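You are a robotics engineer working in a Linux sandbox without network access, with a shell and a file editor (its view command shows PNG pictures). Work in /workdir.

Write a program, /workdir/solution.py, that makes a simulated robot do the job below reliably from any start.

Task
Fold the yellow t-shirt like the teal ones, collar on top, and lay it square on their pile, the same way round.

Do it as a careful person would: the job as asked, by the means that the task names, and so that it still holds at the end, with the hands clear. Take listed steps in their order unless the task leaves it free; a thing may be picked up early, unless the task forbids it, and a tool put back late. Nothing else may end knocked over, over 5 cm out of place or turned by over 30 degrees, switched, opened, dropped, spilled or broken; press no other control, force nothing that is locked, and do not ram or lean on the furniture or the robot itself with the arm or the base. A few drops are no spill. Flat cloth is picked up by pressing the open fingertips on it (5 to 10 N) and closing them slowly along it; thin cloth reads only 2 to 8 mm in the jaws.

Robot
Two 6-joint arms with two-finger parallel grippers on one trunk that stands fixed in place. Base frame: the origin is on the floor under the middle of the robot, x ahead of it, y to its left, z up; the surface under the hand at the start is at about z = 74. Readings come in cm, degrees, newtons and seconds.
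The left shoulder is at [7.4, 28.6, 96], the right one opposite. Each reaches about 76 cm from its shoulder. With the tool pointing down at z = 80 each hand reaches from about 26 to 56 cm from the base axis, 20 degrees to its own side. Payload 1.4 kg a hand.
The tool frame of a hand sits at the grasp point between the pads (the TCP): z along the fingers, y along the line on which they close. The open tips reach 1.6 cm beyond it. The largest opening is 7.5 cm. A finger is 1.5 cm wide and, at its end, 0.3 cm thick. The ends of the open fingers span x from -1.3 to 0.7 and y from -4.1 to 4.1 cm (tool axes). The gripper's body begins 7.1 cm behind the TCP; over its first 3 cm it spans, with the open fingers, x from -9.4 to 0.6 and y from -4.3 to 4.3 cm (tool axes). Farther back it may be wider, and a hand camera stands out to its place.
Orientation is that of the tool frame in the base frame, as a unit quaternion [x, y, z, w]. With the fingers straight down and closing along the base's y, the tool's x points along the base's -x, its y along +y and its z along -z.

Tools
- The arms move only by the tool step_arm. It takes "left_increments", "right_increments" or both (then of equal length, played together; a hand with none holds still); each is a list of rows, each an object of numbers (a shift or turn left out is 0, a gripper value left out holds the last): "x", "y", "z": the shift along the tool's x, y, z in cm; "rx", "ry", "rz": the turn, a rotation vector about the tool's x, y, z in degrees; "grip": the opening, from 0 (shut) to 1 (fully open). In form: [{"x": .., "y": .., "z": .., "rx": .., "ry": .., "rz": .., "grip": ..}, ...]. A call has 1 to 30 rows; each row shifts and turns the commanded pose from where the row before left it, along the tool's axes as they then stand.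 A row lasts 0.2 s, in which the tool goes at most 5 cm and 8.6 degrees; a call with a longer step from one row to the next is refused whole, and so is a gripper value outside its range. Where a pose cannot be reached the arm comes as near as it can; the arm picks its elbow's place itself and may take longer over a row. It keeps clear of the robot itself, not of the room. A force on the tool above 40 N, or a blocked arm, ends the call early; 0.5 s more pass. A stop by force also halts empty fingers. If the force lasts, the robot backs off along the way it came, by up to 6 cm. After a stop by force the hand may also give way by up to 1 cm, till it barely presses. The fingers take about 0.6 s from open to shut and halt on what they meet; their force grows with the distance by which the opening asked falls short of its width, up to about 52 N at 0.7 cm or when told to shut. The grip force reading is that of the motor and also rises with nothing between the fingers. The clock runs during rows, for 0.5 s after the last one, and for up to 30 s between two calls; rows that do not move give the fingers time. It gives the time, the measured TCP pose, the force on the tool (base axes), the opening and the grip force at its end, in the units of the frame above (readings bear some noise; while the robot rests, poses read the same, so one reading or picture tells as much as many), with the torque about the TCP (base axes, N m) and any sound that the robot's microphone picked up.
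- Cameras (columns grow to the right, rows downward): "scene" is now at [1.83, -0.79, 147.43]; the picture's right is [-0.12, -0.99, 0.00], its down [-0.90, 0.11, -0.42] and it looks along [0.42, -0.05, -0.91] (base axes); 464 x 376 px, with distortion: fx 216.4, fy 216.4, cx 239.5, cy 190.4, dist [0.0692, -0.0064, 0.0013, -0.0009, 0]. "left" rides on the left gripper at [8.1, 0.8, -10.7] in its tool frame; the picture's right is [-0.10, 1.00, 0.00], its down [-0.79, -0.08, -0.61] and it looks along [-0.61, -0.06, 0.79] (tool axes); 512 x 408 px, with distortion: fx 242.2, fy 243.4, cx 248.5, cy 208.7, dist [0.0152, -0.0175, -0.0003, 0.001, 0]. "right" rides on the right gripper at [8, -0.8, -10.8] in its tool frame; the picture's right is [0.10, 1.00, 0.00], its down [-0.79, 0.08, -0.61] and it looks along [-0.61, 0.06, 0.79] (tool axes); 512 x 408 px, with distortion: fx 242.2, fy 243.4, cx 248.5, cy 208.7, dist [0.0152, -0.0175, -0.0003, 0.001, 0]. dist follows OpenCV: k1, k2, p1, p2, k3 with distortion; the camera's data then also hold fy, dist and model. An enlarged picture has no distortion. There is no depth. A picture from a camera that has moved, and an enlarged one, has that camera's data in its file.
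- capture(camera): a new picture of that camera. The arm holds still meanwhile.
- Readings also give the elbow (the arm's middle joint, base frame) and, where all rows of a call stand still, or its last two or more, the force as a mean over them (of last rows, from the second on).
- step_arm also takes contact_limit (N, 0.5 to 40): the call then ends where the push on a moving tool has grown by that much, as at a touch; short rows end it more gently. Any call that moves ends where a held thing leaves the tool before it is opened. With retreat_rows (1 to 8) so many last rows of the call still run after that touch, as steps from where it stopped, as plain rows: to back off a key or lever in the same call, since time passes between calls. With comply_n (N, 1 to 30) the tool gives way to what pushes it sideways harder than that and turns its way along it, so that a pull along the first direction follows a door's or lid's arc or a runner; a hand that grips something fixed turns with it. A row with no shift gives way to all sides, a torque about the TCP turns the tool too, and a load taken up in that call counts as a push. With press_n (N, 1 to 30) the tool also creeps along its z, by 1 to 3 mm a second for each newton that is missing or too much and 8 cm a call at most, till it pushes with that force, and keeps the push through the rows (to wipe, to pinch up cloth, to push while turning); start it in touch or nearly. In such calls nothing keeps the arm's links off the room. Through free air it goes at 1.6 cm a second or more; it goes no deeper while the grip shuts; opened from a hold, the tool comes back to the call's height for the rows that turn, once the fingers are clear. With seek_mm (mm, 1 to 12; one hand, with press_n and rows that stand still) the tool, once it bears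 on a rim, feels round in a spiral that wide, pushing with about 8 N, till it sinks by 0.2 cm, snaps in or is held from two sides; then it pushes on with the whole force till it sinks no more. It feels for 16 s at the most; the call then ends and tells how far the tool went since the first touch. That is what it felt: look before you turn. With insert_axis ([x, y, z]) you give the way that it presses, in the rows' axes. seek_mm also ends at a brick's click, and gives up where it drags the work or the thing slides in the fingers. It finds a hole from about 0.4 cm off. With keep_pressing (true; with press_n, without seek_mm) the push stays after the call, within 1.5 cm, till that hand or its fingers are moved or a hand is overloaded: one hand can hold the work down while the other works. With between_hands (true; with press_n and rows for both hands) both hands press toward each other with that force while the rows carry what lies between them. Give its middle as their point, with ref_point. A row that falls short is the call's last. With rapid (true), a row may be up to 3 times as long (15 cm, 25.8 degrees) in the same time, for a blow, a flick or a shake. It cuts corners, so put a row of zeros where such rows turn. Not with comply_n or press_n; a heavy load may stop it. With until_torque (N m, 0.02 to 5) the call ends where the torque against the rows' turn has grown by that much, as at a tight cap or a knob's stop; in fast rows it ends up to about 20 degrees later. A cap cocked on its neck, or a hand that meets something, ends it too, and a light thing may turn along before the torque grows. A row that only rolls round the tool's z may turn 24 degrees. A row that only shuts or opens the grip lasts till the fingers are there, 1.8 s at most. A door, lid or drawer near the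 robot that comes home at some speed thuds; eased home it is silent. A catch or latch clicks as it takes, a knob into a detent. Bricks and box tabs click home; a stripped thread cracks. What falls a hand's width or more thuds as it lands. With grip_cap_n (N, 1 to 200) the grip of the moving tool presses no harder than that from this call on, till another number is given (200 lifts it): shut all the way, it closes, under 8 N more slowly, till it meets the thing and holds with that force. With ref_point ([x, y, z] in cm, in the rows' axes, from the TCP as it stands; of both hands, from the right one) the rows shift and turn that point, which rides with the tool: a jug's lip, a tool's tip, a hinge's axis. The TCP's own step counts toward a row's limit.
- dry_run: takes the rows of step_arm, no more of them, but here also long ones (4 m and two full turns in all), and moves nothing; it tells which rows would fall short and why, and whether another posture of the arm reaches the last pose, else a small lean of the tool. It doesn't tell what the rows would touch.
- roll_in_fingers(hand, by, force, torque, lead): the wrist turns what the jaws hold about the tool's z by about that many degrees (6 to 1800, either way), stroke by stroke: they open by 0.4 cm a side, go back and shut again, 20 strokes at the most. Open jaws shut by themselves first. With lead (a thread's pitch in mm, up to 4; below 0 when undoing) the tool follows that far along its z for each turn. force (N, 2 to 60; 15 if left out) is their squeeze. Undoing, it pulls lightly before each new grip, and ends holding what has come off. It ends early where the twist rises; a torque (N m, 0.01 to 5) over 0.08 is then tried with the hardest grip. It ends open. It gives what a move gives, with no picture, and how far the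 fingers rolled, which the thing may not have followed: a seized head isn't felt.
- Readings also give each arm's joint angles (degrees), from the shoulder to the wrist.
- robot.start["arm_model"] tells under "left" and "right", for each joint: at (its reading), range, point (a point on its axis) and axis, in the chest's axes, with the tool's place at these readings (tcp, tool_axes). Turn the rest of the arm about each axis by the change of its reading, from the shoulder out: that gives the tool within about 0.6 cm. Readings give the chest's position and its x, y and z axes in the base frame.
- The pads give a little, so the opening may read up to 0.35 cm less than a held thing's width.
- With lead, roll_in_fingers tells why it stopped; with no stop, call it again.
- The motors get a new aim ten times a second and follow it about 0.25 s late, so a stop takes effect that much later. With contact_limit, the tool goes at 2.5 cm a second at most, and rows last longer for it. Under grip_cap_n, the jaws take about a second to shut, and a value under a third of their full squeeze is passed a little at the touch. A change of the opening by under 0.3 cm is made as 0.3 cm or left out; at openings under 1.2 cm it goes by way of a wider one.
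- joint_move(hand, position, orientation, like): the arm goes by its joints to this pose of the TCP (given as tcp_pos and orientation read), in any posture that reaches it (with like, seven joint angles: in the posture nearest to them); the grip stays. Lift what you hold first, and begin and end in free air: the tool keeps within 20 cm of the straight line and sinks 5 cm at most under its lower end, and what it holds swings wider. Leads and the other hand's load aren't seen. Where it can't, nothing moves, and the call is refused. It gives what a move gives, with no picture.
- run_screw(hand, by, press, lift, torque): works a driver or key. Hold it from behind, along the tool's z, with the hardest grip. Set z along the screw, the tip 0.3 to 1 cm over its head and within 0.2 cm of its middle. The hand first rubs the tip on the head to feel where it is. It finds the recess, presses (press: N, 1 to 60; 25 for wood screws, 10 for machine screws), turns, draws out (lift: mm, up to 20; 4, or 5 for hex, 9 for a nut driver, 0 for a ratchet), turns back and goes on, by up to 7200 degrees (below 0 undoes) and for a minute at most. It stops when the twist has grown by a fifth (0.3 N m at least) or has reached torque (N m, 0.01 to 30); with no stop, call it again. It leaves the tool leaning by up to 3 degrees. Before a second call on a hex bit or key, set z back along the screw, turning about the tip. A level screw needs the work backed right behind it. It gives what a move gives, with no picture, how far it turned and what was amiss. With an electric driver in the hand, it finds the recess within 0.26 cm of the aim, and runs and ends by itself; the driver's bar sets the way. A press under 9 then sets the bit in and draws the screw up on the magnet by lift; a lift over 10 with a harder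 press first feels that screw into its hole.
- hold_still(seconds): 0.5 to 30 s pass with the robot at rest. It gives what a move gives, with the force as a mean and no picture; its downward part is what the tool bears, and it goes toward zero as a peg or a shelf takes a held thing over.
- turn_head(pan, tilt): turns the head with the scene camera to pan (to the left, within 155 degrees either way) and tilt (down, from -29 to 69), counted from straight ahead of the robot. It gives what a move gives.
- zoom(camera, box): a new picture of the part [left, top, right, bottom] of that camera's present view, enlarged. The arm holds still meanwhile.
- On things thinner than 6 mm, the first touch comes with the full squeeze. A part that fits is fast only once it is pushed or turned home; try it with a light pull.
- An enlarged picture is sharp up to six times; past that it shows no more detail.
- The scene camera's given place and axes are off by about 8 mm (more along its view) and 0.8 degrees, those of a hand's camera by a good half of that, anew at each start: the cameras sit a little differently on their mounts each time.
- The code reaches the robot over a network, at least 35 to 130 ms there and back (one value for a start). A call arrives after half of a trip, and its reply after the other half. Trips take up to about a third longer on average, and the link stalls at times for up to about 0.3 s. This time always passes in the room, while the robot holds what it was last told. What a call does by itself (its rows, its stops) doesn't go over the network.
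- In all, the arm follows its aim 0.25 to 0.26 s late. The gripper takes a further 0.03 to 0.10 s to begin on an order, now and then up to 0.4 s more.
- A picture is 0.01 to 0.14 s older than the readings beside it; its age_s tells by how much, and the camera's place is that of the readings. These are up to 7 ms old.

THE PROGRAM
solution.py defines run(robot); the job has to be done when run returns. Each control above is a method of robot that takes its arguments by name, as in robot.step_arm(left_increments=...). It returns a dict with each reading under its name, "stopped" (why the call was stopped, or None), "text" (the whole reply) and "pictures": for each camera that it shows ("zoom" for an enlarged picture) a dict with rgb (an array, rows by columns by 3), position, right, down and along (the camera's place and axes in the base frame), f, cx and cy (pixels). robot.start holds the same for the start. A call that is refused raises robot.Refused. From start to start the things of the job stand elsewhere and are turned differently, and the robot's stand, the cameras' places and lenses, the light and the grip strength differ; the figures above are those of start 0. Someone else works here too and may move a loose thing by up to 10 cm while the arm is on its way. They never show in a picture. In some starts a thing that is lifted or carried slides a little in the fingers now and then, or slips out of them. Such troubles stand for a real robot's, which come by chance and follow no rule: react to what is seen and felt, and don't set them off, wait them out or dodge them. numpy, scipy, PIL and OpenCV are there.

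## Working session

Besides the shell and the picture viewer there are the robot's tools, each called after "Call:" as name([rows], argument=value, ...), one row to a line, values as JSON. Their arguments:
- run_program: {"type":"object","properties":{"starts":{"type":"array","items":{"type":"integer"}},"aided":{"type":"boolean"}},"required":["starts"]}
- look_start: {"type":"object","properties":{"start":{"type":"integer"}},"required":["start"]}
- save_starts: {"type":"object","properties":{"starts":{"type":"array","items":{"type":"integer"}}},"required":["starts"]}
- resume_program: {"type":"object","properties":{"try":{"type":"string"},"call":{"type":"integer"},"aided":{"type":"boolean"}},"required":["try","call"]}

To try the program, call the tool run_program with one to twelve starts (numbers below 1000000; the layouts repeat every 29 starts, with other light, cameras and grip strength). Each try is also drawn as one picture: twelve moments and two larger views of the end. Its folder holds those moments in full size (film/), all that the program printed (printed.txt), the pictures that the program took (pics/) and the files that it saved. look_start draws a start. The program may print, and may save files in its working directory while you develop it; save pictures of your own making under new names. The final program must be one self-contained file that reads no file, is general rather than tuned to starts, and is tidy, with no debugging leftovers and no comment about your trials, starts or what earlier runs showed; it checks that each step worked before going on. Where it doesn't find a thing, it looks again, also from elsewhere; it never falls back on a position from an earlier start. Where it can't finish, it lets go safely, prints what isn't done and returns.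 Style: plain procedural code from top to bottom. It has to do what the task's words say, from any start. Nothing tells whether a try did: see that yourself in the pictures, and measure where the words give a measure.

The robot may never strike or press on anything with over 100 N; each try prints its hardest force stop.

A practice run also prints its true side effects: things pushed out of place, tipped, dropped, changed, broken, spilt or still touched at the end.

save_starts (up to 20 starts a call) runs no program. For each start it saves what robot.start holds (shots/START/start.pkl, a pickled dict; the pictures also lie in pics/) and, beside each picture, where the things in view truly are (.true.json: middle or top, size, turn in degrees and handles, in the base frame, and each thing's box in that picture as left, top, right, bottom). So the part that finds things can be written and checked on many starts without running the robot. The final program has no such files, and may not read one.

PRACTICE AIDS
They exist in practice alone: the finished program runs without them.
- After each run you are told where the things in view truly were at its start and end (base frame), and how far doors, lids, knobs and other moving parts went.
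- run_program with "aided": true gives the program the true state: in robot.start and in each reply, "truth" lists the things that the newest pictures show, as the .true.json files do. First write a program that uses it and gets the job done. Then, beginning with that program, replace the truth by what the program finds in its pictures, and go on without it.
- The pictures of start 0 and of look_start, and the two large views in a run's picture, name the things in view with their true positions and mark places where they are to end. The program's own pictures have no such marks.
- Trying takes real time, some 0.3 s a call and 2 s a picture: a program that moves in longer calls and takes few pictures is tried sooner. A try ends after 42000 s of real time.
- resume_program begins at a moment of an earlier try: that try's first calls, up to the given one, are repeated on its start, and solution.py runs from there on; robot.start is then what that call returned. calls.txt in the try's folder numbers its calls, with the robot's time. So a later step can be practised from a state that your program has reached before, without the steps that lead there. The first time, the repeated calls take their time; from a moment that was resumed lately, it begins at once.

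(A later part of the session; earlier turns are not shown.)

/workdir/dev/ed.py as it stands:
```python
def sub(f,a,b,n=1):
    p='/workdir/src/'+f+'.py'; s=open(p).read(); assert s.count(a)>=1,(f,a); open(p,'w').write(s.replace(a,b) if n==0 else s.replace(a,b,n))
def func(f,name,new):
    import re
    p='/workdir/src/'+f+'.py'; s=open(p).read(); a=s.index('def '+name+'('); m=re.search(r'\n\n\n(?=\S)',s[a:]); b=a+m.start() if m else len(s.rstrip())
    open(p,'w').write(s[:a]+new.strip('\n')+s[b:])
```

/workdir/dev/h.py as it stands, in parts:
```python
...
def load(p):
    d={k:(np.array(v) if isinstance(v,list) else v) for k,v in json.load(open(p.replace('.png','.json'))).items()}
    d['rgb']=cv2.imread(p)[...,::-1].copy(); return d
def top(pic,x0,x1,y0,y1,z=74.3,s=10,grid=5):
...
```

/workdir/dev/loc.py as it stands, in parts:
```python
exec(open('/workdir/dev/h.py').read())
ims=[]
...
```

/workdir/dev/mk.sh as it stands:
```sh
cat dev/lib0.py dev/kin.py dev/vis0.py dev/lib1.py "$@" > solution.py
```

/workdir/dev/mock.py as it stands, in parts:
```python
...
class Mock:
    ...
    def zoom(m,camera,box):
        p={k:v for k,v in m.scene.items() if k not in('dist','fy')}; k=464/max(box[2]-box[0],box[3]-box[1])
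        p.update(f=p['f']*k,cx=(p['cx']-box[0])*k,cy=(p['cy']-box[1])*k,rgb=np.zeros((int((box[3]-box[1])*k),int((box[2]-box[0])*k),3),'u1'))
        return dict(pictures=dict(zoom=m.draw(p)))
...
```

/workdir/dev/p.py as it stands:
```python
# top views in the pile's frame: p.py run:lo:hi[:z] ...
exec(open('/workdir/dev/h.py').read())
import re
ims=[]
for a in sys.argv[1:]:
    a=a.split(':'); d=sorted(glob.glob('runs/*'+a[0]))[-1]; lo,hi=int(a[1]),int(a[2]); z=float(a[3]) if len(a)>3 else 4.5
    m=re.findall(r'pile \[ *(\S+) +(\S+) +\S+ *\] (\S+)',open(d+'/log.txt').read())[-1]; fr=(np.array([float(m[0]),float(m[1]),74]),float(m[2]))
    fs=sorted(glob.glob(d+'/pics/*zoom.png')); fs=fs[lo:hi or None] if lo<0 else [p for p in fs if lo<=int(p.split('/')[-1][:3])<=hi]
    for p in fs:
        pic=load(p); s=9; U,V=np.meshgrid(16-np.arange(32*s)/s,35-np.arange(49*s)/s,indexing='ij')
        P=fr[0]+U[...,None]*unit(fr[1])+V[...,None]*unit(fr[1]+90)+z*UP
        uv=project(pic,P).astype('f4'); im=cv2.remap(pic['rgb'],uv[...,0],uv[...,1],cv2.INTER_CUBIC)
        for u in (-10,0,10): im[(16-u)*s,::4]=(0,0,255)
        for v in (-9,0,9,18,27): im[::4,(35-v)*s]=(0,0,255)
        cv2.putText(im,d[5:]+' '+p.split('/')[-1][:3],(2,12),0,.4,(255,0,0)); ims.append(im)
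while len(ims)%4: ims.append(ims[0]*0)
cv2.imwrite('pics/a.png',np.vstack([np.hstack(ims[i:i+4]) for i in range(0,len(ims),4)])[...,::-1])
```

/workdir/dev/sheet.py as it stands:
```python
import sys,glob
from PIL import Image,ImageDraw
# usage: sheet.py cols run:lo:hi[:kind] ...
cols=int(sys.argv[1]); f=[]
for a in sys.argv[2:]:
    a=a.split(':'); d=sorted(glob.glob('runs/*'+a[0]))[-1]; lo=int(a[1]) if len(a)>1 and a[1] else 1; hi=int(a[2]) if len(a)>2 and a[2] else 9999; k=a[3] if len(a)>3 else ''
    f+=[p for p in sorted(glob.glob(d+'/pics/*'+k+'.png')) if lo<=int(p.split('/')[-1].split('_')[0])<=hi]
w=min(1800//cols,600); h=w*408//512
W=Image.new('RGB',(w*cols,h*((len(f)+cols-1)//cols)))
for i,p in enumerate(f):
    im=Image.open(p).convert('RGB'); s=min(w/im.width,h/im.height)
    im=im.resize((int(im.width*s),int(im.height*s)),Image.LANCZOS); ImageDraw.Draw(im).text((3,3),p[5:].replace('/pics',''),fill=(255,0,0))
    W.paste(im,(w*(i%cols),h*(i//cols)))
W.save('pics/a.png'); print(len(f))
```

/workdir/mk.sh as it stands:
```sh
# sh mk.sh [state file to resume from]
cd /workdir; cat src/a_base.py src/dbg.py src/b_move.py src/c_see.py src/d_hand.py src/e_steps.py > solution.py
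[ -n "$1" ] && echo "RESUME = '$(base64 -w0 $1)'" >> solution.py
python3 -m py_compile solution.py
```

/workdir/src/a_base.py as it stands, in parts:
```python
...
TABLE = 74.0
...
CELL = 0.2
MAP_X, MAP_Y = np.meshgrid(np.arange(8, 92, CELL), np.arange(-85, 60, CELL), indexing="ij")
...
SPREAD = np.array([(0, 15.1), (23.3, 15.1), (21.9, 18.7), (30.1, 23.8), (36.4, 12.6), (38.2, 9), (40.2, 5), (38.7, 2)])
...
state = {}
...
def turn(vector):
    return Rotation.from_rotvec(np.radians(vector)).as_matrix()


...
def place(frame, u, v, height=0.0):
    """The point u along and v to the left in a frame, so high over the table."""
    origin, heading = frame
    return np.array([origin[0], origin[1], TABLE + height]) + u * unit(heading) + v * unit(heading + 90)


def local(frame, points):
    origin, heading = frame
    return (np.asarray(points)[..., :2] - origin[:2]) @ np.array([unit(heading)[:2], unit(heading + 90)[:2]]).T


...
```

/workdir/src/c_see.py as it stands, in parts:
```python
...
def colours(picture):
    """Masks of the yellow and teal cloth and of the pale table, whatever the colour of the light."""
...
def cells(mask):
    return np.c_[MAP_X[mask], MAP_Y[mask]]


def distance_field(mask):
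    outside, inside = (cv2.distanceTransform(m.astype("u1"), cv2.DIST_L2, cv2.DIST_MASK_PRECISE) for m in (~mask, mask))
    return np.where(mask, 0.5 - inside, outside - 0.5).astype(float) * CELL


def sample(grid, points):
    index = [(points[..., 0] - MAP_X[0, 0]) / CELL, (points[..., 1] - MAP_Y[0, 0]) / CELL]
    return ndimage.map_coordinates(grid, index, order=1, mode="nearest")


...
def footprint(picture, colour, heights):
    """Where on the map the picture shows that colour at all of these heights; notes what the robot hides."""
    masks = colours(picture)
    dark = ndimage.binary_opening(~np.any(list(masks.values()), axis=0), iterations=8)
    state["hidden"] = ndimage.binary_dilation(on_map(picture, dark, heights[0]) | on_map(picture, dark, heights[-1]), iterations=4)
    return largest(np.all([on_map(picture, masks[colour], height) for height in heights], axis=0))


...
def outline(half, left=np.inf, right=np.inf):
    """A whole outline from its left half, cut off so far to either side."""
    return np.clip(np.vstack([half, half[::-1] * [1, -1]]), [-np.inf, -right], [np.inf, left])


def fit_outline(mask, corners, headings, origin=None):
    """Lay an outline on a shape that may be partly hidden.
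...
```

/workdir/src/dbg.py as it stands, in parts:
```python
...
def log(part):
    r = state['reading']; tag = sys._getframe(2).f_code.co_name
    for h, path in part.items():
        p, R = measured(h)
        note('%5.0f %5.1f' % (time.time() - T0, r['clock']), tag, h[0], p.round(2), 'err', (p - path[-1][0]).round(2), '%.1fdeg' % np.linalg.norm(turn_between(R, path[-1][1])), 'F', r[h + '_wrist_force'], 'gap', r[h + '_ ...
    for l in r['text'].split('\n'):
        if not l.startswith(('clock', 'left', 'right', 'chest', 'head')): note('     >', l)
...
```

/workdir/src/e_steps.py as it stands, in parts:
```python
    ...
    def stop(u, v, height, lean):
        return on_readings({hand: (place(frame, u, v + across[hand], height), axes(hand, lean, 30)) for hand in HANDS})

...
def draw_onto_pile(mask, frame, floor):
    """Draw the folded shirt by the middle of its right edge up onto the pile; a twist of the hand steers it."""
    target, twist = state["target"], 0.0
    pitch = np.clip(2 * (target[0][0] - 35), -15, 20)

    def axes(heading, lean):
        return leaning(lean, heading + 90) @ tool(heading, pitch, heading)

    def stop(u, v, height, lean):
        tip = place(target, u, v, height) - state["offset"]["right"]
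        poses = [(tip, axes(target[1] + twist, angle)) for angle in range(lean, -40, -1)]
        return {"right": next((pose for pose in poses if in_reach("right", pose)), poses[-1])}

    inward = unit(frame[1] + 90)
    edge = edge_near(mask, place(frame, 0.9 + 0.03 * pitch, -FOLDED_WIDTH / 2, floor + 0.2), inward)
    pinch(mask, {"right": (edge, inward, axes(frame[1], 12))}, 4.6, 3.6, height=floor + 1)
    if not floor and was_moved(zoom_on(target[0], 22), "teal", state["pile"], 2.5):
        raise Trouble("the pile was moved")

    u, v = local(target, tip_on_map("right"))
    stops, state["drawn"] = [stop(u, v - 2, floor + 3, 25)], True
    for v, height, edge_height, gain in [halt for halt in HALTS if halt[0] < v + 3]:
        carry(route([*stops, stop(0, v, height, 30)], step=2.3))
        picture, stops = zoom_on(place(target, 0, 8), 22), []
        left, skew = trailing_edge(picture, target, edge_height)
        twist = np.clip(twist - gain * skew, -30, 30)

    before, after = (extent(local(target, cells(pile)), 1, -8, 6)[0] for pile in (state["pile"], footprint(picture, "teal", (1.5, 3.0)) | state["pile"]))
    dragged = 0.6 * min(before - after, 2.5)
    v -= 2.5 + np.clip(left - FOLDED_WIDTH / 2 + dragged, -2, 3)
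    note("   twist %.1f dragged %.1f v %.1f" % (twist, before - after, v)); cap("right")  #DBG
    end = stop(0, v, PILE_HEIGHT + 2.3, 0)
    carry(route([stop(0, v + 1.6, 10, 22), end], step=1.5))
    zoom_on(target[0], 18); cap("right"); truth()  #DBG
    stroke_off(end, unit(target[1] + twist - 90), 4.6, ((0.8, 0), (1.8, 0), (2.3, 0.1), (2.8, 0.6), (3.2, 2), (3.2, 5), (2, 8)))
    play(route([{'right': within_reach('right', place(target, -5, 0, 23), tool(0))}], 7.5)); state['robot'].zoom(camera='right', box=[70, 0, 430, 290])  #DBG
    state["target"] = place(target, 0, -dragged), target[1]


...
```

View /workdir/pics/a.png

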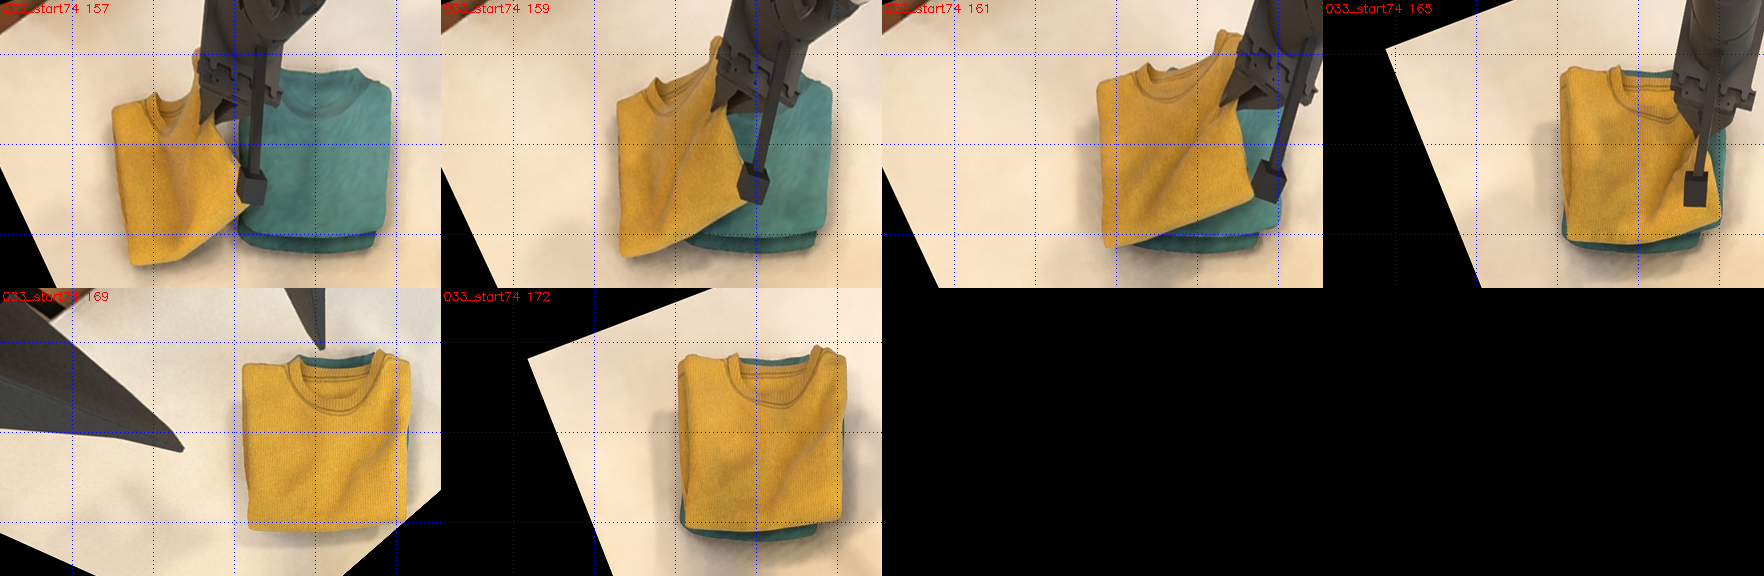

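```bash
cd /workdir; cat > dev/e1.py <<'E'
exec(open('/workdir/dev/ed.py').read())
F='e_steps'
sub(F,'''    pitch = np.clip(2 * (target[0][0] - 35), -15, 20)
''','''    pitch = np.clip(2 * (target[0][0] - 35), -15, 20)
    along = 0.9 + 0.03 * pitch
''')
sub(F,'place(frame, 0.9 + 0.03 * pitch, ','place(frame, along, ')
sub(F,'stop(0, v, height, 30)','stop(along, v, height, 30)')
sub(F,'end = stop(0, v,','end = stop(along, v,')
sub(F,'stop(0, v + 1.6','stop(along, v + 1.6')
E
python3 dev/e1.py; sh mk.sh; python3 dev/mock.py 26 6
```

```text
26 stage 4 clock 123 cpu 8.9 [ 1.2 -2.2] -1.2 
6 stage 4 clock 122 cpu 9.2 [ 0.3 -2.2] 0.9 
```

Call:
run_program(starts=[114,113,107,122], aided=false)

```text
start 114: the program ran to its end; ended at 126 s after 131 calls; force stops 0; side effects: none; picture: runs/034_start114/film.png
truly, at the start (base frame, cm): yellow t-shirt middle [43.2, 0.5, 74.2], its own corners (two of the hem, then the upper outer ends) [[22.8, -14.8, 74.2], [22.5, 15.3, 74.2], [53.1, 23.6, 74.3], [53.5, -22.4, 74.3]], the middle of its top edge [61.2, 0.7, 74.2], 100% lying open; folded teal t-shirt middle [40.6, -44.7, 77.0], turned -52.0 degrees; folded teal t-shirt middle [39.6, -45.3, 75.0], turned -55.0 degrees
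truly, at the end (base frame, cm): yellow t-shirt middle [41.2, -45.8, 79.4], its own corners (two of the hem, then the upper outer ends) [[45.5, -35.6, 78.8], [51.9, -46.6, 78.6], [41.4, -42.8, 78.9], [38.7, -37.8, 79.9]], the middle of its top edge [49.3, -41.3, 78.9], 30% lying open; folded teal t-shirt middle [41.4, -45.9, 77.0], turned -54.0 degrees; folded teal t-shirt middle [39.7, -45.4, 75.0], turned -55.0 degrees

start 113: the program ran to its end; ended at 150 s after 146 calls; force stops 0; side effects: none; picture: runs/034_start113/film.png
truly, at the start (base frame, cm): yellow t-shirt middle [40.6, 8.9, 74.2], its own corners (two of the hem, then the upper outer ends) [[23.8, -10.2, 74.2], [17.3, 19.2, 74.2], [45.5, 33.5, 74.3], [55.4, -11.4, 74.3]], the middle of its top edge [58.2, 12.8, 74.2], 100% lying open; folded teal t-shirt middle [26.3, -28.8, 77.0], turned -87.0 degrees; folded teal t-shirt middle [25.7, -28.4, 75.0], turned -90.0 degrees
truly, at the end (base frame, cm): yellow t-shirt middle [27.6, -29.5, 79.2], its own corners (two of the hem, then the upper outer ends) [[37.5, -22.7, 77.8], [36.5, -36.3, 78.0], [28.6, -26.5, 80.1], [30.8, -23.2, 79.6]], the middle of its top edge [36.6, -30.5, 78.6], 30% lying open; folded teal t-shirt middle [26.3, -28.8, 77.0], turned -87.0 degrees; folded teal t-shirt middle [25.7, -28.4, 75.0], turned -90.0 degrees

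start 107: the program ran to its end; ended at 145 s after 148 calls; force stops 0; side effects: none; picture: runs/034_start107/film.png
truly, at the start (base frame, cm): yellow t-shirt middle [39.4, -6.8, 74.2], its own corners (two of the hem, then the upper outer ends) [[17.0, -18.9, 74.2], [21.2, 11.0, 74.2], [52.6, 14.6, 74.3], [46.2, -31.0, 74.3]], the middle of its top edge [57.2, -9.3, 74.2], 100% lying open; folded teal t-shirt middle [37.5, -55.7, 77.0], turned -120.0 degrees; folded teal t-shirt middle [36.7, -54.7, 75.0], turned -122.0 degrees
truly, at the end (base frame, cm): yellow t-shirt middle [36.9, -56.2, 79.3], its own corners (two of the hem, then the upper outer ends) [[48.9, -55.5, 78.8], [38.9, -66.7, 78.7], [38.8, -53.8, 79.9], [43.4, -52.4, 79.2]], the middle of its top edge [42.9, -63.2, 78.8], 30% lying open; folded teal t-shirt middle [37.1, -56.4, 77.0], turned -121.0 degrees; folded teal t-shirt middle [36.7, -54.8, 75.0], turned -122.0 degrees

start 122: the program ran to its end; ended at 213 s after 215 calls; force stops 0; side effects: none; picture: runs/034_start122/film.png
truly, at the start (base frame, cm): yellow t-shirt middle [50.0, -5.0, 74.2], its own corners (two of the hem, then the upper outer ends) [[27.2, -16.3, 74.2], [32.3, 13.3, 74.2], [63.9, 16.0, 74.3], [56.0, -29.4, 74.3]], the middle of its top edge [67.7, -8.1, 74.2], 100% lying open; folded teal t-shirt middle [44.4, -46.3, 77.0], turned -61.0 degrees; folded teal t-shirt middle [43.5, -46.2, 75.0], turned -63.0 degrees
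truly, at the end (base frame, cm): yellow t-shirt middle [31.2, -23.0, 75.2], its own corners (two of the hem, then the upper outer ends) [[33.6, -10.2, 75.2], [42.8, -22.1, 74.6], [29.5, -21.1, 75.2], [28.8, -19.6, 74.4]], the middle of its top edge [37.0, -17.1, 75.1], 31% lying open; folded teal t-shirt middle [43.5, -46.2, 75.0], turned -63.0 degrees; folded teal t-shirt middle [44.4, -46.3, 77.0], turned -61.0 degrees
Not done: laying it on the pile
```

```bash
cd /workdir; cat > dev/l3.sh <<'E'
for r in "$@"; do echo "## $r"; grep "widths\|   half\|   hem\|packet length\|trailing\|twist\|laid\|TROUBLE\|  > \|share 0.[0-7]" runs/$r/log.txt | sed "s/array//g;s/np.float64//g;s/\(\.[0-9]\)[0-9][0-9][0-9]*/\1/g;s/  */ /g" | uniq | cut -c1-130; done
E
sh dev/l3.sh 034_start114 034_start113 034_start107 034_start122; cat runs/034_start122/printed.txt; python3 dev/p.py 034_start114:-4:0 034_start113:-4:0 034_start107:-4:0
```

```text
## 034_start114
 widths [([-14.8, 8.9]), ([-14.7, 8.8]), ([-14.6, 8.9]), ([-17.7, 9.1])]
 widths [([-9. , 8.9]), ([-9. , 9.1]), ([-8.9, 9. ]), ([-9.1, 9. ])]
 half [27.6 -0.4 74. ] 1.3 length 39.1 width 17.7
 hem 19.9 aside -0.7 [-9.7 8.7] [-8.8 9.2]
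 packet length 18.6 width 18.3
 trailing v 23.4 turn 2.1 near -8.9 far 9.5
 trailing v 16.3 turn 1.5 near -8.4 far 9.8
 trailing v 12.5 turn 3.3 near -8.3 far 9.6
 twist -8.1 dragged 0.0 v -8.2
 laid 0.4 -1.5 -2.5 ((18.3), (20.6))
## 034_start113
 widths [([-15.3, 9.8]), ([-15.2, 9.3]), ([-15.2, 8.9]), ([-19.1, 9. ])]
 widths [([-9.7, 9.8]), ([-9.4, 9.5]), ([-9.1, 9.2]), ([-8.9, 9. ])]
 half [27.2 -1.7 74. ] 4.8 length 39.4 width 18.4
 hem 21.7 aside 0.0 [-9.5 9.8] [-8.9 9.1]
 packet length 18.6 width 18.8
 trailing v 25.2 turn 4.6 near -7.8 far 9.6
 trailing v 17.4 turn 1.7 near -8.2 far 10.1
 trailing v 12.6 turn 3.8 near -8.6 far 9.5
 twist -12.2 dragged 0.0 v -8.2
 laid 1.1 -0.8 -2.3 ((17.9), (20.0))
## 034_start107
 widths [([-15.3, 9.4]), ([-15. , 9.3]), ([-15. , 8.7]), ([-17.9, 8.7])]
 widths [([-9.7, 9.4]), ([-9.3, 9.4]), ([-8.9, 9. ]), ([-9. , 8.7])]
 half [27.6 -0.5 74. ] 0.3 length 39.1 width 18.0
 hem 19.9 aside 1.5 [-7.9 11.3] [-8.6 9.0]
 packet length 19.1 width 18.9
 trailing v 24.2 turn 2.6 near -8.5 far 11.4
 trailing v 16.8 turn -5.5 near -7.7 far 11.4
 trailing v 11.9 turn -0.2 near -8.3 far 11.0
 twist 2.3 dragged 0.5 v -8.2
 laid 1.2 -0.6 -5.7 ((17.9), (20.1))
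## 034_start122
 widths [([-14.8, 9.1]), ([-14.3, 9. ]), ([-14. , 8.8]), ([-14.5, 9.3])]
 widths [([-9.9, 9.8]), ([-9.6, 9.3]), ([-9. , 9.1]), ([-8.9, 8.4])]
 half [27.1 -3. 74. ] 9.6 length 37.1 width 18.0
 hem 19.1 aside -0.3 [-9.8 9.6] [-8.3 8.7 ]
 packet length 17.2 width 18.8
Not done: laying it on the pile
```

View /workdir/pics/a.png

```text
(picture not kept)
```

```bash
cd /workdir; grep "== \|packet\|strip\|before\|slide r\|locate" runs/034_start122/log.txt | sed "s/, /,/g" | cut -c1-110 | grep -v " 7[89]\.[0-9 ]*\] err" | head -48; cat > dev/f.py <<'E'
# the zooms that follow a scene picture (the looks), as top views: f.py run [first last]
exec(open('/workdir/dev/h.py').read())
ims=[]
for a in sys.argv[1:]:
    a=a.split(':'); d=sorted(glob.glob('runs/*'+a[0]))[-1]; l=[]; last=None
    for p in sorted(glob.glob(d+'/pics/*zoom.png')):
        n=int(p.split('/')[-1][:3])
        if not os.path.exists(d+'/pics/%03d_scene.png'%(n-1)): continue
        pic=load(p); h,w=pic['rgb'].shape[:2]
        if not colours(pic)['yellow'][h//2,w//2] or (last and n-last<3): continue
        last=n; c=cells(footprint(pic,'yellow',[.6])); lo,hi=c.min(0),c.max(0); m=(lo+hi)/2; r=max(hi-lo)/2+2
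        im=cv2.resize(top(pic,m[0]-r,m[0]+r,m[1]-r,m[1]+r,74.6,s=300/r,grid=0),(300,300),interpolation=cv2.INTER_AREA); cv2.putText(im,d[5:]+' %d'%n,(2,12),0,.4,(255,0,0)); l.append(im)
    ims+=[l[i] for i in map(int,a[1].split(',')) if -len(l)<=i<len(l)] if len(a)>1 else l
while len(ims)%6: ims.append(ims[0]*0)
cv2.imwrite('pics/a.png',np.vstack([np.hstack(ims[i:i+6]) for i in range(0,len(ims),6)])[...,::-1])
E
python3 dev/f.py 034_start122:0,1,2,3,4,5,6,7,8,9,10,-1
```

```text
== step 0 at 1.3
== step 1 at 6.7
   before [27.2 -1.3 74. ] -8.9 seen 0.78 excess 0.2
   locate left [-1.45  0.09 -0.28  0.01  1.04 -2.88] share 1.00 95 [-0.34  0.52 -0.22]
   locate right [-1.18 -0.32 -0.13 -0.27  0.15 -4.52] share 1.00 84 [-0.19 -0.41 -0.11]
  147  15.6 slide r [ 39.91 -11.71  74.71] err [ 0.51 -0.11  0.34] 1.7deg F [1.1,-1.5,5.3] gap 3.02 0.1 
== step 1 at 19.0
   before [23.  -0.7 74. ] -2.3 seen 0.73 excess 0.2
   locate left [-2.08 -0.63 -0.31  1.51  3.26 -3.13] share 1.00 145 [-0.39  0.52 -0.26]
== step 1 at 35.2
== step 2 at 35.2
   before [23.4 -0.4 74. ] 1.9 seen 0.77 excess 0.6
   locate right [-1.4  -0.11 -0.34 -1.53  1.97 -3.32] share 1.00 157 [-0.14 -0.42 -0.08]
== step 2 at 52.3
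== step 3 at 52.3
   strip [25.1 -1.4 74. ] 0.7 seen 0.81 excess 0.9
   locate left [-2.    0.36 -0.47  4.8   0.86 -2.12] share 1.00 102 [-0.29  0.52 -0.19]
   locate right [-2.85 -0.73 -0.38 -3.03  1.08 -4.15] share 1.00 204 [-0.14 -0.42 -0.08]
  774  64.1 slide r [39.25 -7.11 74.53] err [ 0.05 -0.15 -0.28] 1.0deg F [2.8,-0.3,6.3] gap 1.48 0.1 
== step 3 at 68.8
   strip [41.4 18.9 74. ] -83.6 seen 0.78 excess 1.2
   locate left [-1.05  0.6  -0.68  1.98  2.67 -3.33] share 0.96 256 [-0.34  0.52 -0.22]
   locate right [-2.26 -0.32 -0.04 -2.19 -1.42 -3.98] share 1.00 112 [-0.04 -0.37 -0.  ]
  995  80.3 slide r [38.13 -5.66 74.58] err [-0.16 -0.37  0.16] 1.1deg F [1.9,-0.4,6.1] gap 1.48 0.0 
== step 3 at 85.0
   strip [63.7  3.5 74. ] -169.0 seen 0.77 excess 1.4
   locate left [-0.6   0.42 -0.22  5.38  0.44 -2.71] share 0.99 112 [-0.39  0.51 -0.26]
   locate right [-0.83 -1.33 -0.35 -5.63  3.12 -3.35] share 0.99 96 [-0.13 -0.36 -0.08]
== step 3 at 110.5
== step 4 at 110.5
   packet length 17.2 width 18.8
   packet [37.6 -1.3 74. ] 9.3 seen 1.00 excess 0.0
   locate right [-0.35 -1.56 -0.78  1.83  0.67 -3.46] share 0.98 205 [-0.22 -0.28 -0.15]
 1670 126.2 slide r [ 29.18 -22.18  75.04] err [-0.72  0.29 -0.36] 1.8deg F [1.4,1.5,1.9] gap 7.49 0.1 
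== step 4 at 127.4
   packet [ 30.  -21.9  74. ] 45.2 seen 1.00 excess 0.3
   locate right [-0.11 -0.6  -0.32  0.22  3.49 -4.86] share 0.96 179 [-0.23 -0.35 -0.15]
 1802 138.7 slide r [ 29.15 -23.03  75.21] err [-0.6   0.27 -0.02] 1.1deg F [-2.2,0.4,2.2] gap 7.49 0.0 
== step 4 at 139.8
   packet [ 30.3 -22.8  74. ] 44.6 seen 1.00 excess 0.2
   locate right [-0.35 -0.61 -0.35  0.56  2.51 -4.51] share 0.99 188 [-0.24 -0.47 -0.15]
 1940 152.0 slide r [ 29.63 -23.02  75.12] err [-0.38  0.16  0.15] 1.5deg F [0.6,1.0,1.4] gap 7.49 0.1 
== step 4 at 153.2
   packet [ 30.2 -22.8  74. ] 45.6 seen 1.00 excess 0.4
   locate right [-0.4  -0.54 -0.39  0.47  2.38 -4.69] share 0.99 195 [-0.19 -0.41 -0.11]
 2042 164.0 slide r [ 29.49 -23.15  75.13] err [-0.48  0.15 -0.03] 1.2deg F [-1.3,-0.2,2.3] gap 7.49 0.1 
== step 4 at 165.2
   packet [ 30.2 -22.8  74. ] 45.3 seen 1.00 excess 0.4
```

View /workdir/pics/a.png

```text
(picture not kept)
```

```bash
cd /workdir; python3 dev/f.py 034_start114:-8,-7,-5,-4,-2,-1 034_start113:-8,-7,-5,-4,-2,-1 034_start107:-8,-7,-5,-4,-2,-1; for s in 114 113 107 122; do echo $s; grep " pinch \| carry " runs/034_start$s/log.txt | head -10 | awk 'NR<=6||NR>8' | sed "s/, /,/g;s/  */ /g" | cut -c1-105; done
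```

```text
114
 96 13.2 pinch l [51.04 21.22 74.14] err [-0.32 0.19 0.53] 1.1deg F [-2.5,1.7,7.7] gap 0.32 49.1 
 169 16.6 carry l [51.62 -0.14 76.19] err [-0.05 0.15 0.19] 0.6deg F [2.4,-1.1,0.9] gap 0.32 48.8 
 276 28.5 pinch r [ 52.37 -19.31 74.06] err [-0.41 -0.12 0.41] 0.9deg F [-3.4,-1.1,6.7] gap 0.32 47.5 
 342 31.9 carry r [52.42 1.57 75.9 ] err [-0.13 0.26 -0.1 ] 0.6deg F [0.6,1.2,0.8] gap 0.32 46.9 
 871 75.8 pinch l [31.1 5.99 74.91] err [ 0.02 -0.08 0.69] 1.0deg F [-1.7,-0.6,4.7] gap 0.32 46.1 
 871 75.8 pinch r [31.44 -5.59 74.75] err [-0.07 0.31 0.74] 1.3deg F [-2.8,-0.9,6.4] gap 0.34 46.5 
 1021 81.1 carry l [44.85 6.08 77.18] err [0.19 0.15 0.58] 1.0deg F [-2.8,1.1,0.4] gap 0.29 44.7 
 1021 81.1 carry r [45.77 -6.43 76.93] err [ 0.36 -0.18 0.33] 0.8deg F [-3.1,-0.2,1.2] gap 0.34 45.8 
113
 249 27.1 pinch l [52.69 21.67 74.14] err [-0.47 0.26 0.45] 0.8deg F [0.2,1.5,9.9] gap 0.4 19.9 
 319 30.7 carry l [53.39 -0.7 76.21] err [ 0.06 -0.03 0.21] 0.5deg F [1.8,-0.9,-0.8] gap 0.4 19.9 
 433 43.6 pinch r [ 52.56 -19.02 74.17] err [-0.3 -0.43 0.47] 0.8deg F [-4.0,-1.6,9.0] gap 0.32 34.6 
 506 47.2 carry r [52.96 2.02 76.1 ] err [ 0.01 -0.18 0.1 ] 0.7deg F [-2.7,-2.6,1.3] gap 0.32 34.8 
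 1163 97.6 pinch l [30.27 4.74 74.93] err [ 0.02 -0.14 0.73] 1.3deg F [-1.5,0.8,6.4] gap 0.29 31.0 
 1163 97.6 pinch r [31.14 -6.79 75. ] err [-0.1 0.17 0.99] 1.5deg F [-3.4,-0.4,7.1] gap 0.32 33.3 
 1305 103.9 carry l [45.71 6.6 76.86] err [0.18 0.22 0.26] 0.6deg F [-1.3,0.7,1.0] gap 0.25 51.3 
 1305 103.9 carry r [46.97 -5.69 76.8 ] err [0.01 0.02 0.2 ] 0.5deg F [-4.4,-1.6,1.3] gap 0.32 33.0 
107
 242 26.0 pinch l [52.97 19.97 74. ] err [-0.09 0.18 0.43] 0.5deg F [-2.2,1.7,7.4] gap 0.23 41.9 
 307 29.5 carry l [53.3 -1.83 75.91] err [ 0.2 0.13 -0.09] 0.5deg F [0.7,-1.8,-0.1] gap 0.23 41.7 
 420 42.0 pinch r [ 53.63 -20.68 74.18] err [-0.33 -0.07 0.57] 0.6deg F [-2.4,-1.2,7.3] gap 0.34 42.6 
 490 45.5 carry r [54.09 0.19 76.15] err [ 0.09 -0.07 0.15] 0.8deg F [0.2,0.0,1.0] gap 0.3 42.3 
 1091 91.9 pinch l [32.53 6.12 74.26] err [ 0.09 -0.07 0.96] 1.3deg F [-1.9,0.6,5.4] gap 0.42 15.1 
 1091 91.9 pinch r [31.11 -5.45 75.14] err [-0.06 0.53 0.68] 1.8deg F [-1.8,-1.5,7.2] gap 0.42 18.7 
 1236 97.4 carry l [45.6 8.06 76.8 ] err [-0.06 0.03 0.2 ] 0.4deg F [1.2,-0.4,-0.8] gap 0.42 14.2 
 1237 97.4 carry r [45.28 -4.46 76.76] err [-0.14 -0.33 0.16] 0.6deg F [0.1,0.6,0.9] gap 0.42 17.0 
122
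 256 26.7 pinch l [54.64 19.69 74.25] err [-0.53 0.28 0.43] 1.2deg F [-3.3,1.5,5.9] gap 0.29 47.3 
 324 30.2 carry l [54.33 -2.01 75.83] err [-0.23 -0.2 -0.17] 0.6deg F [-2.4,2.6,2.2] gap 0.25 47.3 
 471 43.8 pinch r [ 54.37 -20.39 74.34] err [-0.31 -0.36 0.57] 0.8deg F [-2.2,-1.8,6.6] gap 0.22 51.9 
 547 47.4 carry r [54.53 -1.39 76. ] err [ 0.25 -0.36 -0. ] 0.8deg F [-1.6,-1.0,1.1] gap 0.18 51.3 
 1155 94.3 pinch l [31.12 3.29 75.07] err [ 0.2 -0.26 0.71] 0.9deg F [-1.9,0.7,5.2] gap 0.32 36.7 
 1155 94.3 pinch r [32.69 -6.58 75.19] err [-0.09 0.26 0.69] 1.0deg F [-3.8,-1.1,9.0] gap 0.36 39.6 
 1305 100.0 carry l [43.74 5.45 76.63] err [0.1 0.07 0.03] 0.7deg F [-2.7,0.5,1.0] gap 0.29 34.7 
 1305 100.0 carry r [45.87 -5.31 76.79] err [-0.06 -0.34 0.19] 0.6deg F [-0.3,-0.1,-0.8] gap 0.32 37.9 
```

View /workdir/pics/a.png

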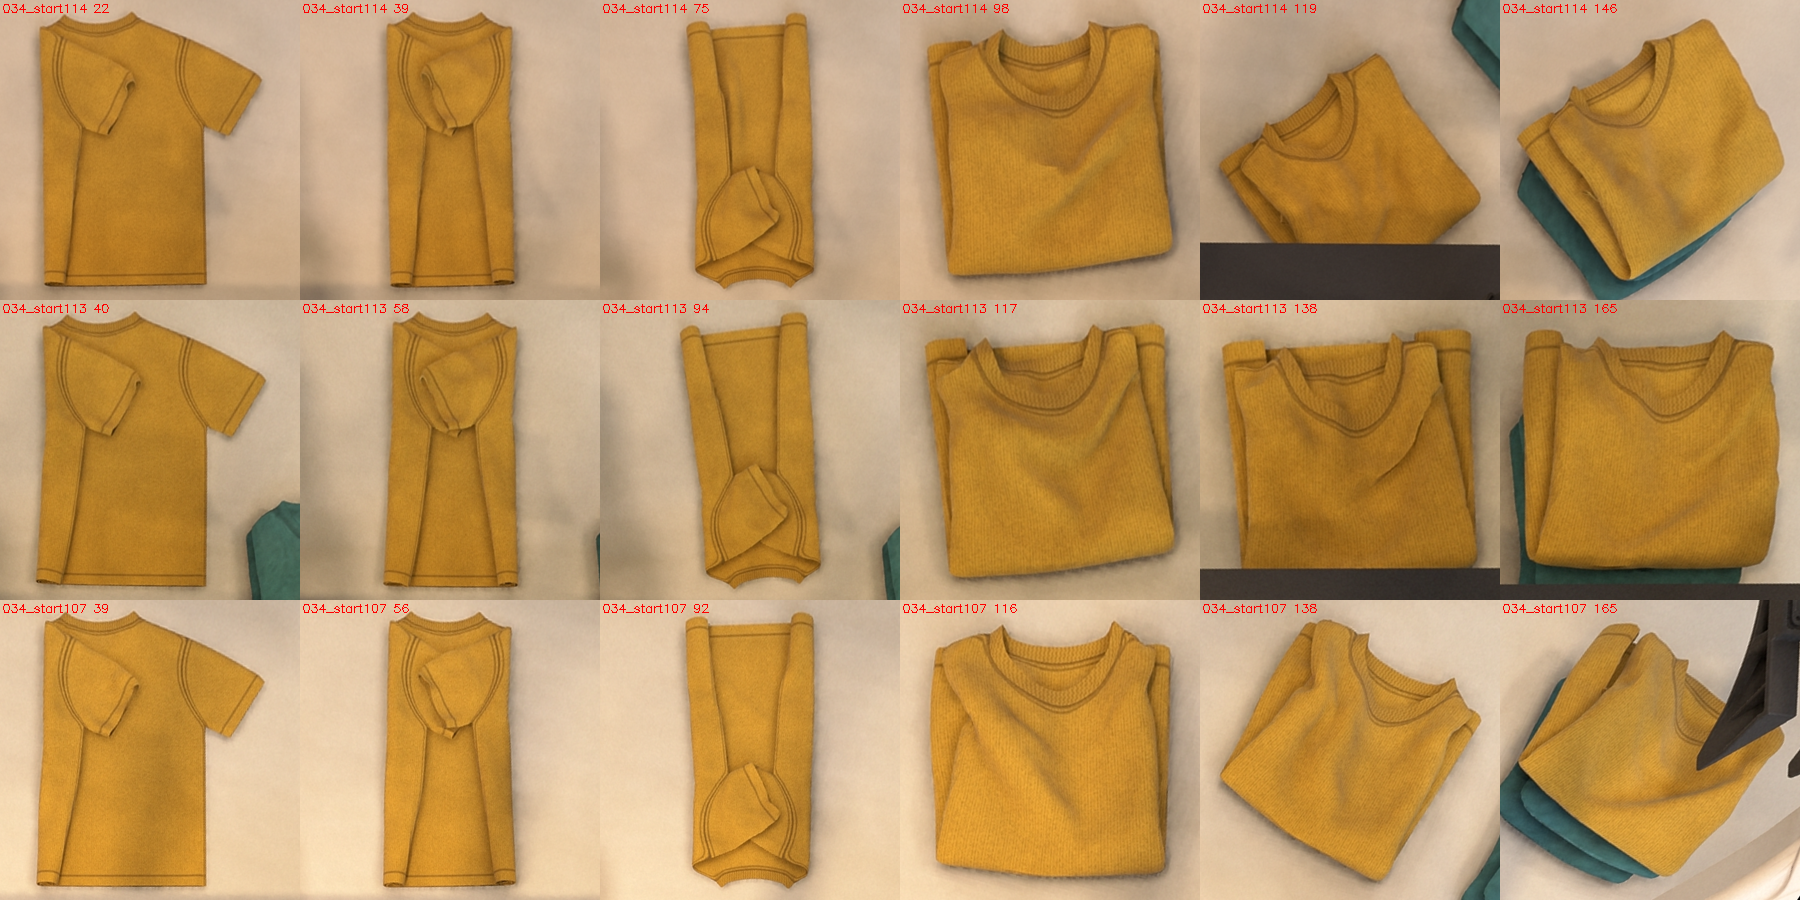

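```bash
cd /workdir; cat > dev/t1.py <<'E'
exec(open('/workdir/dev/h.py').read())
def fitcam(pic,mask,frame):
    anchor = np.array([35.0, 0.0]); corners=outline(SPREAD)
    drawn = np.round((corners + anchor - [MAP_X[0, 0], MAP_Y[0, 0]]) / CELL).astype("i4")
    field = distance_field(cv2.fillPoly(np.zeros(mask.shape, "u1"), [drawn[:, ::-1].copy()], 1) > 0)
    rim=cells(mask&~ndimage.binary_erosion(mask)&~state['hidden']); eye=np.array(pic['position'])
    rays=np.c_[rim,np.full(len(rim),TABLE+.4)]-eye
    def hits(e,rays):
        r=rays@turn([e[1],e[2],0]).T; return eye+r*(TABLE+.4-eye[2]-e[0])/r[:,2:]
    def mis(e):
        o=hits(e,(frame[0]-eye)[None])[0]
        off=(sample(field,local((o[:2]+e[4:6],frame[1]+e[6]),hits(e,rays))+anchor)+CELL/2-e[3])/.15
        return np.r_[.25*np.sign(off)*np.sqrt(np.log1p(off**2)),e[:4]/[1.5,.8,.8,.15]]
    f=optimize.least_squares(mis,np.zeros(7),diff_step=None); e=f.x
    P=hits(e,np.array([[30,0,74.4],[50,0,74.4],[40,10,74.4],[40,-10,74.4],[40,-20,74.4],[40,-40,74.4]])-eye)
    return e[:4].round(2), (np.linalg.norm(P[::2]-P[1::2],axis=1)/20).round(3), round(f.cost,1), round((mis(np.zeros(7))**2).sum()/2,1)
for d in sorted(glob.glob('runs/02[347]*')+glob.glob('runs/034*')):
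    k=0
    for p in sorted(glob.glob(d+'/pics/*zoom.png')):
        n=int(p.split('/')[-1][:3])
        if not os.path.exists(d+'/pics/%03d_scene.png'%(n-1)): continue
        pic=load(p); h,w=pic['rgb'].shape[:2]
        if not colours(pic)['yellow'][h//2,w//2]: continue
        mask=footprint(pic,'yellow',[.4])
        if mask.sum()*CELL**2<1150: break
        frame=fit_outline(mask,outline(SPREAD),(-20,20))[0]
        print(d,n,*fitcam(pic,mask,frame))
E
python3 dev/t1.py
```

```text
runs/023_start26 7 [-0.58  0.32 -0.51 -0.08] [1.002 0.997 0.993] 12.1 15.7
runs/023_start26 24 [ 0.13  1.04 -0.47 -0.04] [1.011 1.007 0.992] 14.0 29.3
runs/023_start26 26 [ 0.11  1.07 -0.47 -0.04] [1.011 1.007 0.992] 14.2 29.2
runs/023_start6 7 [-0.49 -0.16  0.11 -0.12] [0.991 0.992 0.994] 12.7 16.0
runs/023_start6 24 [ 0.14 -0.87 -0.38 -0.02] [1.009 1.005 1.018] 19.6 27.5
runs/023_start6 26 [ 0.09 -0.84 -0.4  -0.04] [1.008 1.005 1.017] 19.9 28.2
runs/024_start21 7 [-0.38 -0.15 -0.26 -0.08] [1.    0.997 0.999] 10.9 13.1
runs/024_start21 24 [-0.42 -0.95 -0.76 -0.03] [1.008 1.001 1.015] 13.1 23.3
runs/024_start6 7 [-0.46 -0.17  0.15 -0.12] [0.991 0.992 0.995] 12.7 16.4
runs/024_start6 24 [-0.25 -0.16 -0.12 -0.08] [0.999 0.998 1.   ] 12.9 17.3
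runs/027_start74 7 [ 0.9  -0.46  0.06 -0.13] [1.011 1.011 1.018] 12.9 31.3
runs/027_start74 24 [ 0.76  0.07 -0.57 -0.05] [1.021 1.016 1.015] 12.9 38.7
runs/027_start85 7 [-0.18 -0.43 -0.37 -0.08] [1.004 1.001 1.007] 12.4 19.6
runs/034_start107 7 [-0.81 -0.32 -0.4  -0.06] [0.996 0.992 0.997] 12.2 13.7
runs/034_start107 24 [-0.83 -0.58 -0.79 -0.  ] [1.003 0.996 1.004] 12.0 18.1
runs/034_start113 7 [-1.21  0.19 -0.13 -0.07] [0.986 0.985 0.982] 12.0 20.7
runs/034_start113 24 [-0.98  1.06 -0.5  -0.01] [0.996 0.992 0.977] 15.9 21.3
runs/034_start114 7 [ 0.15 -0.   -0.06 -0.1 ] [1.003 1.003 1.003] 13.5 21.6
runs/034_start122 7 [ 1.39 -0.27 -0.89 -0.09] [1.036 1.027 1.031] 13.8 54.2
runs/034_start122 24 [ 1.53 -0.29 -1.49 -0.03] [1.05  1.035 1.04 ] 15.0 56.9
```

```bash
cd /workdir; python3 dev/sheet.py 5 034_start122:44:52:right 034_start122:98:110:right 034_start122:106:109:zoom 034_start113:99:111:right
```

```text
10
```

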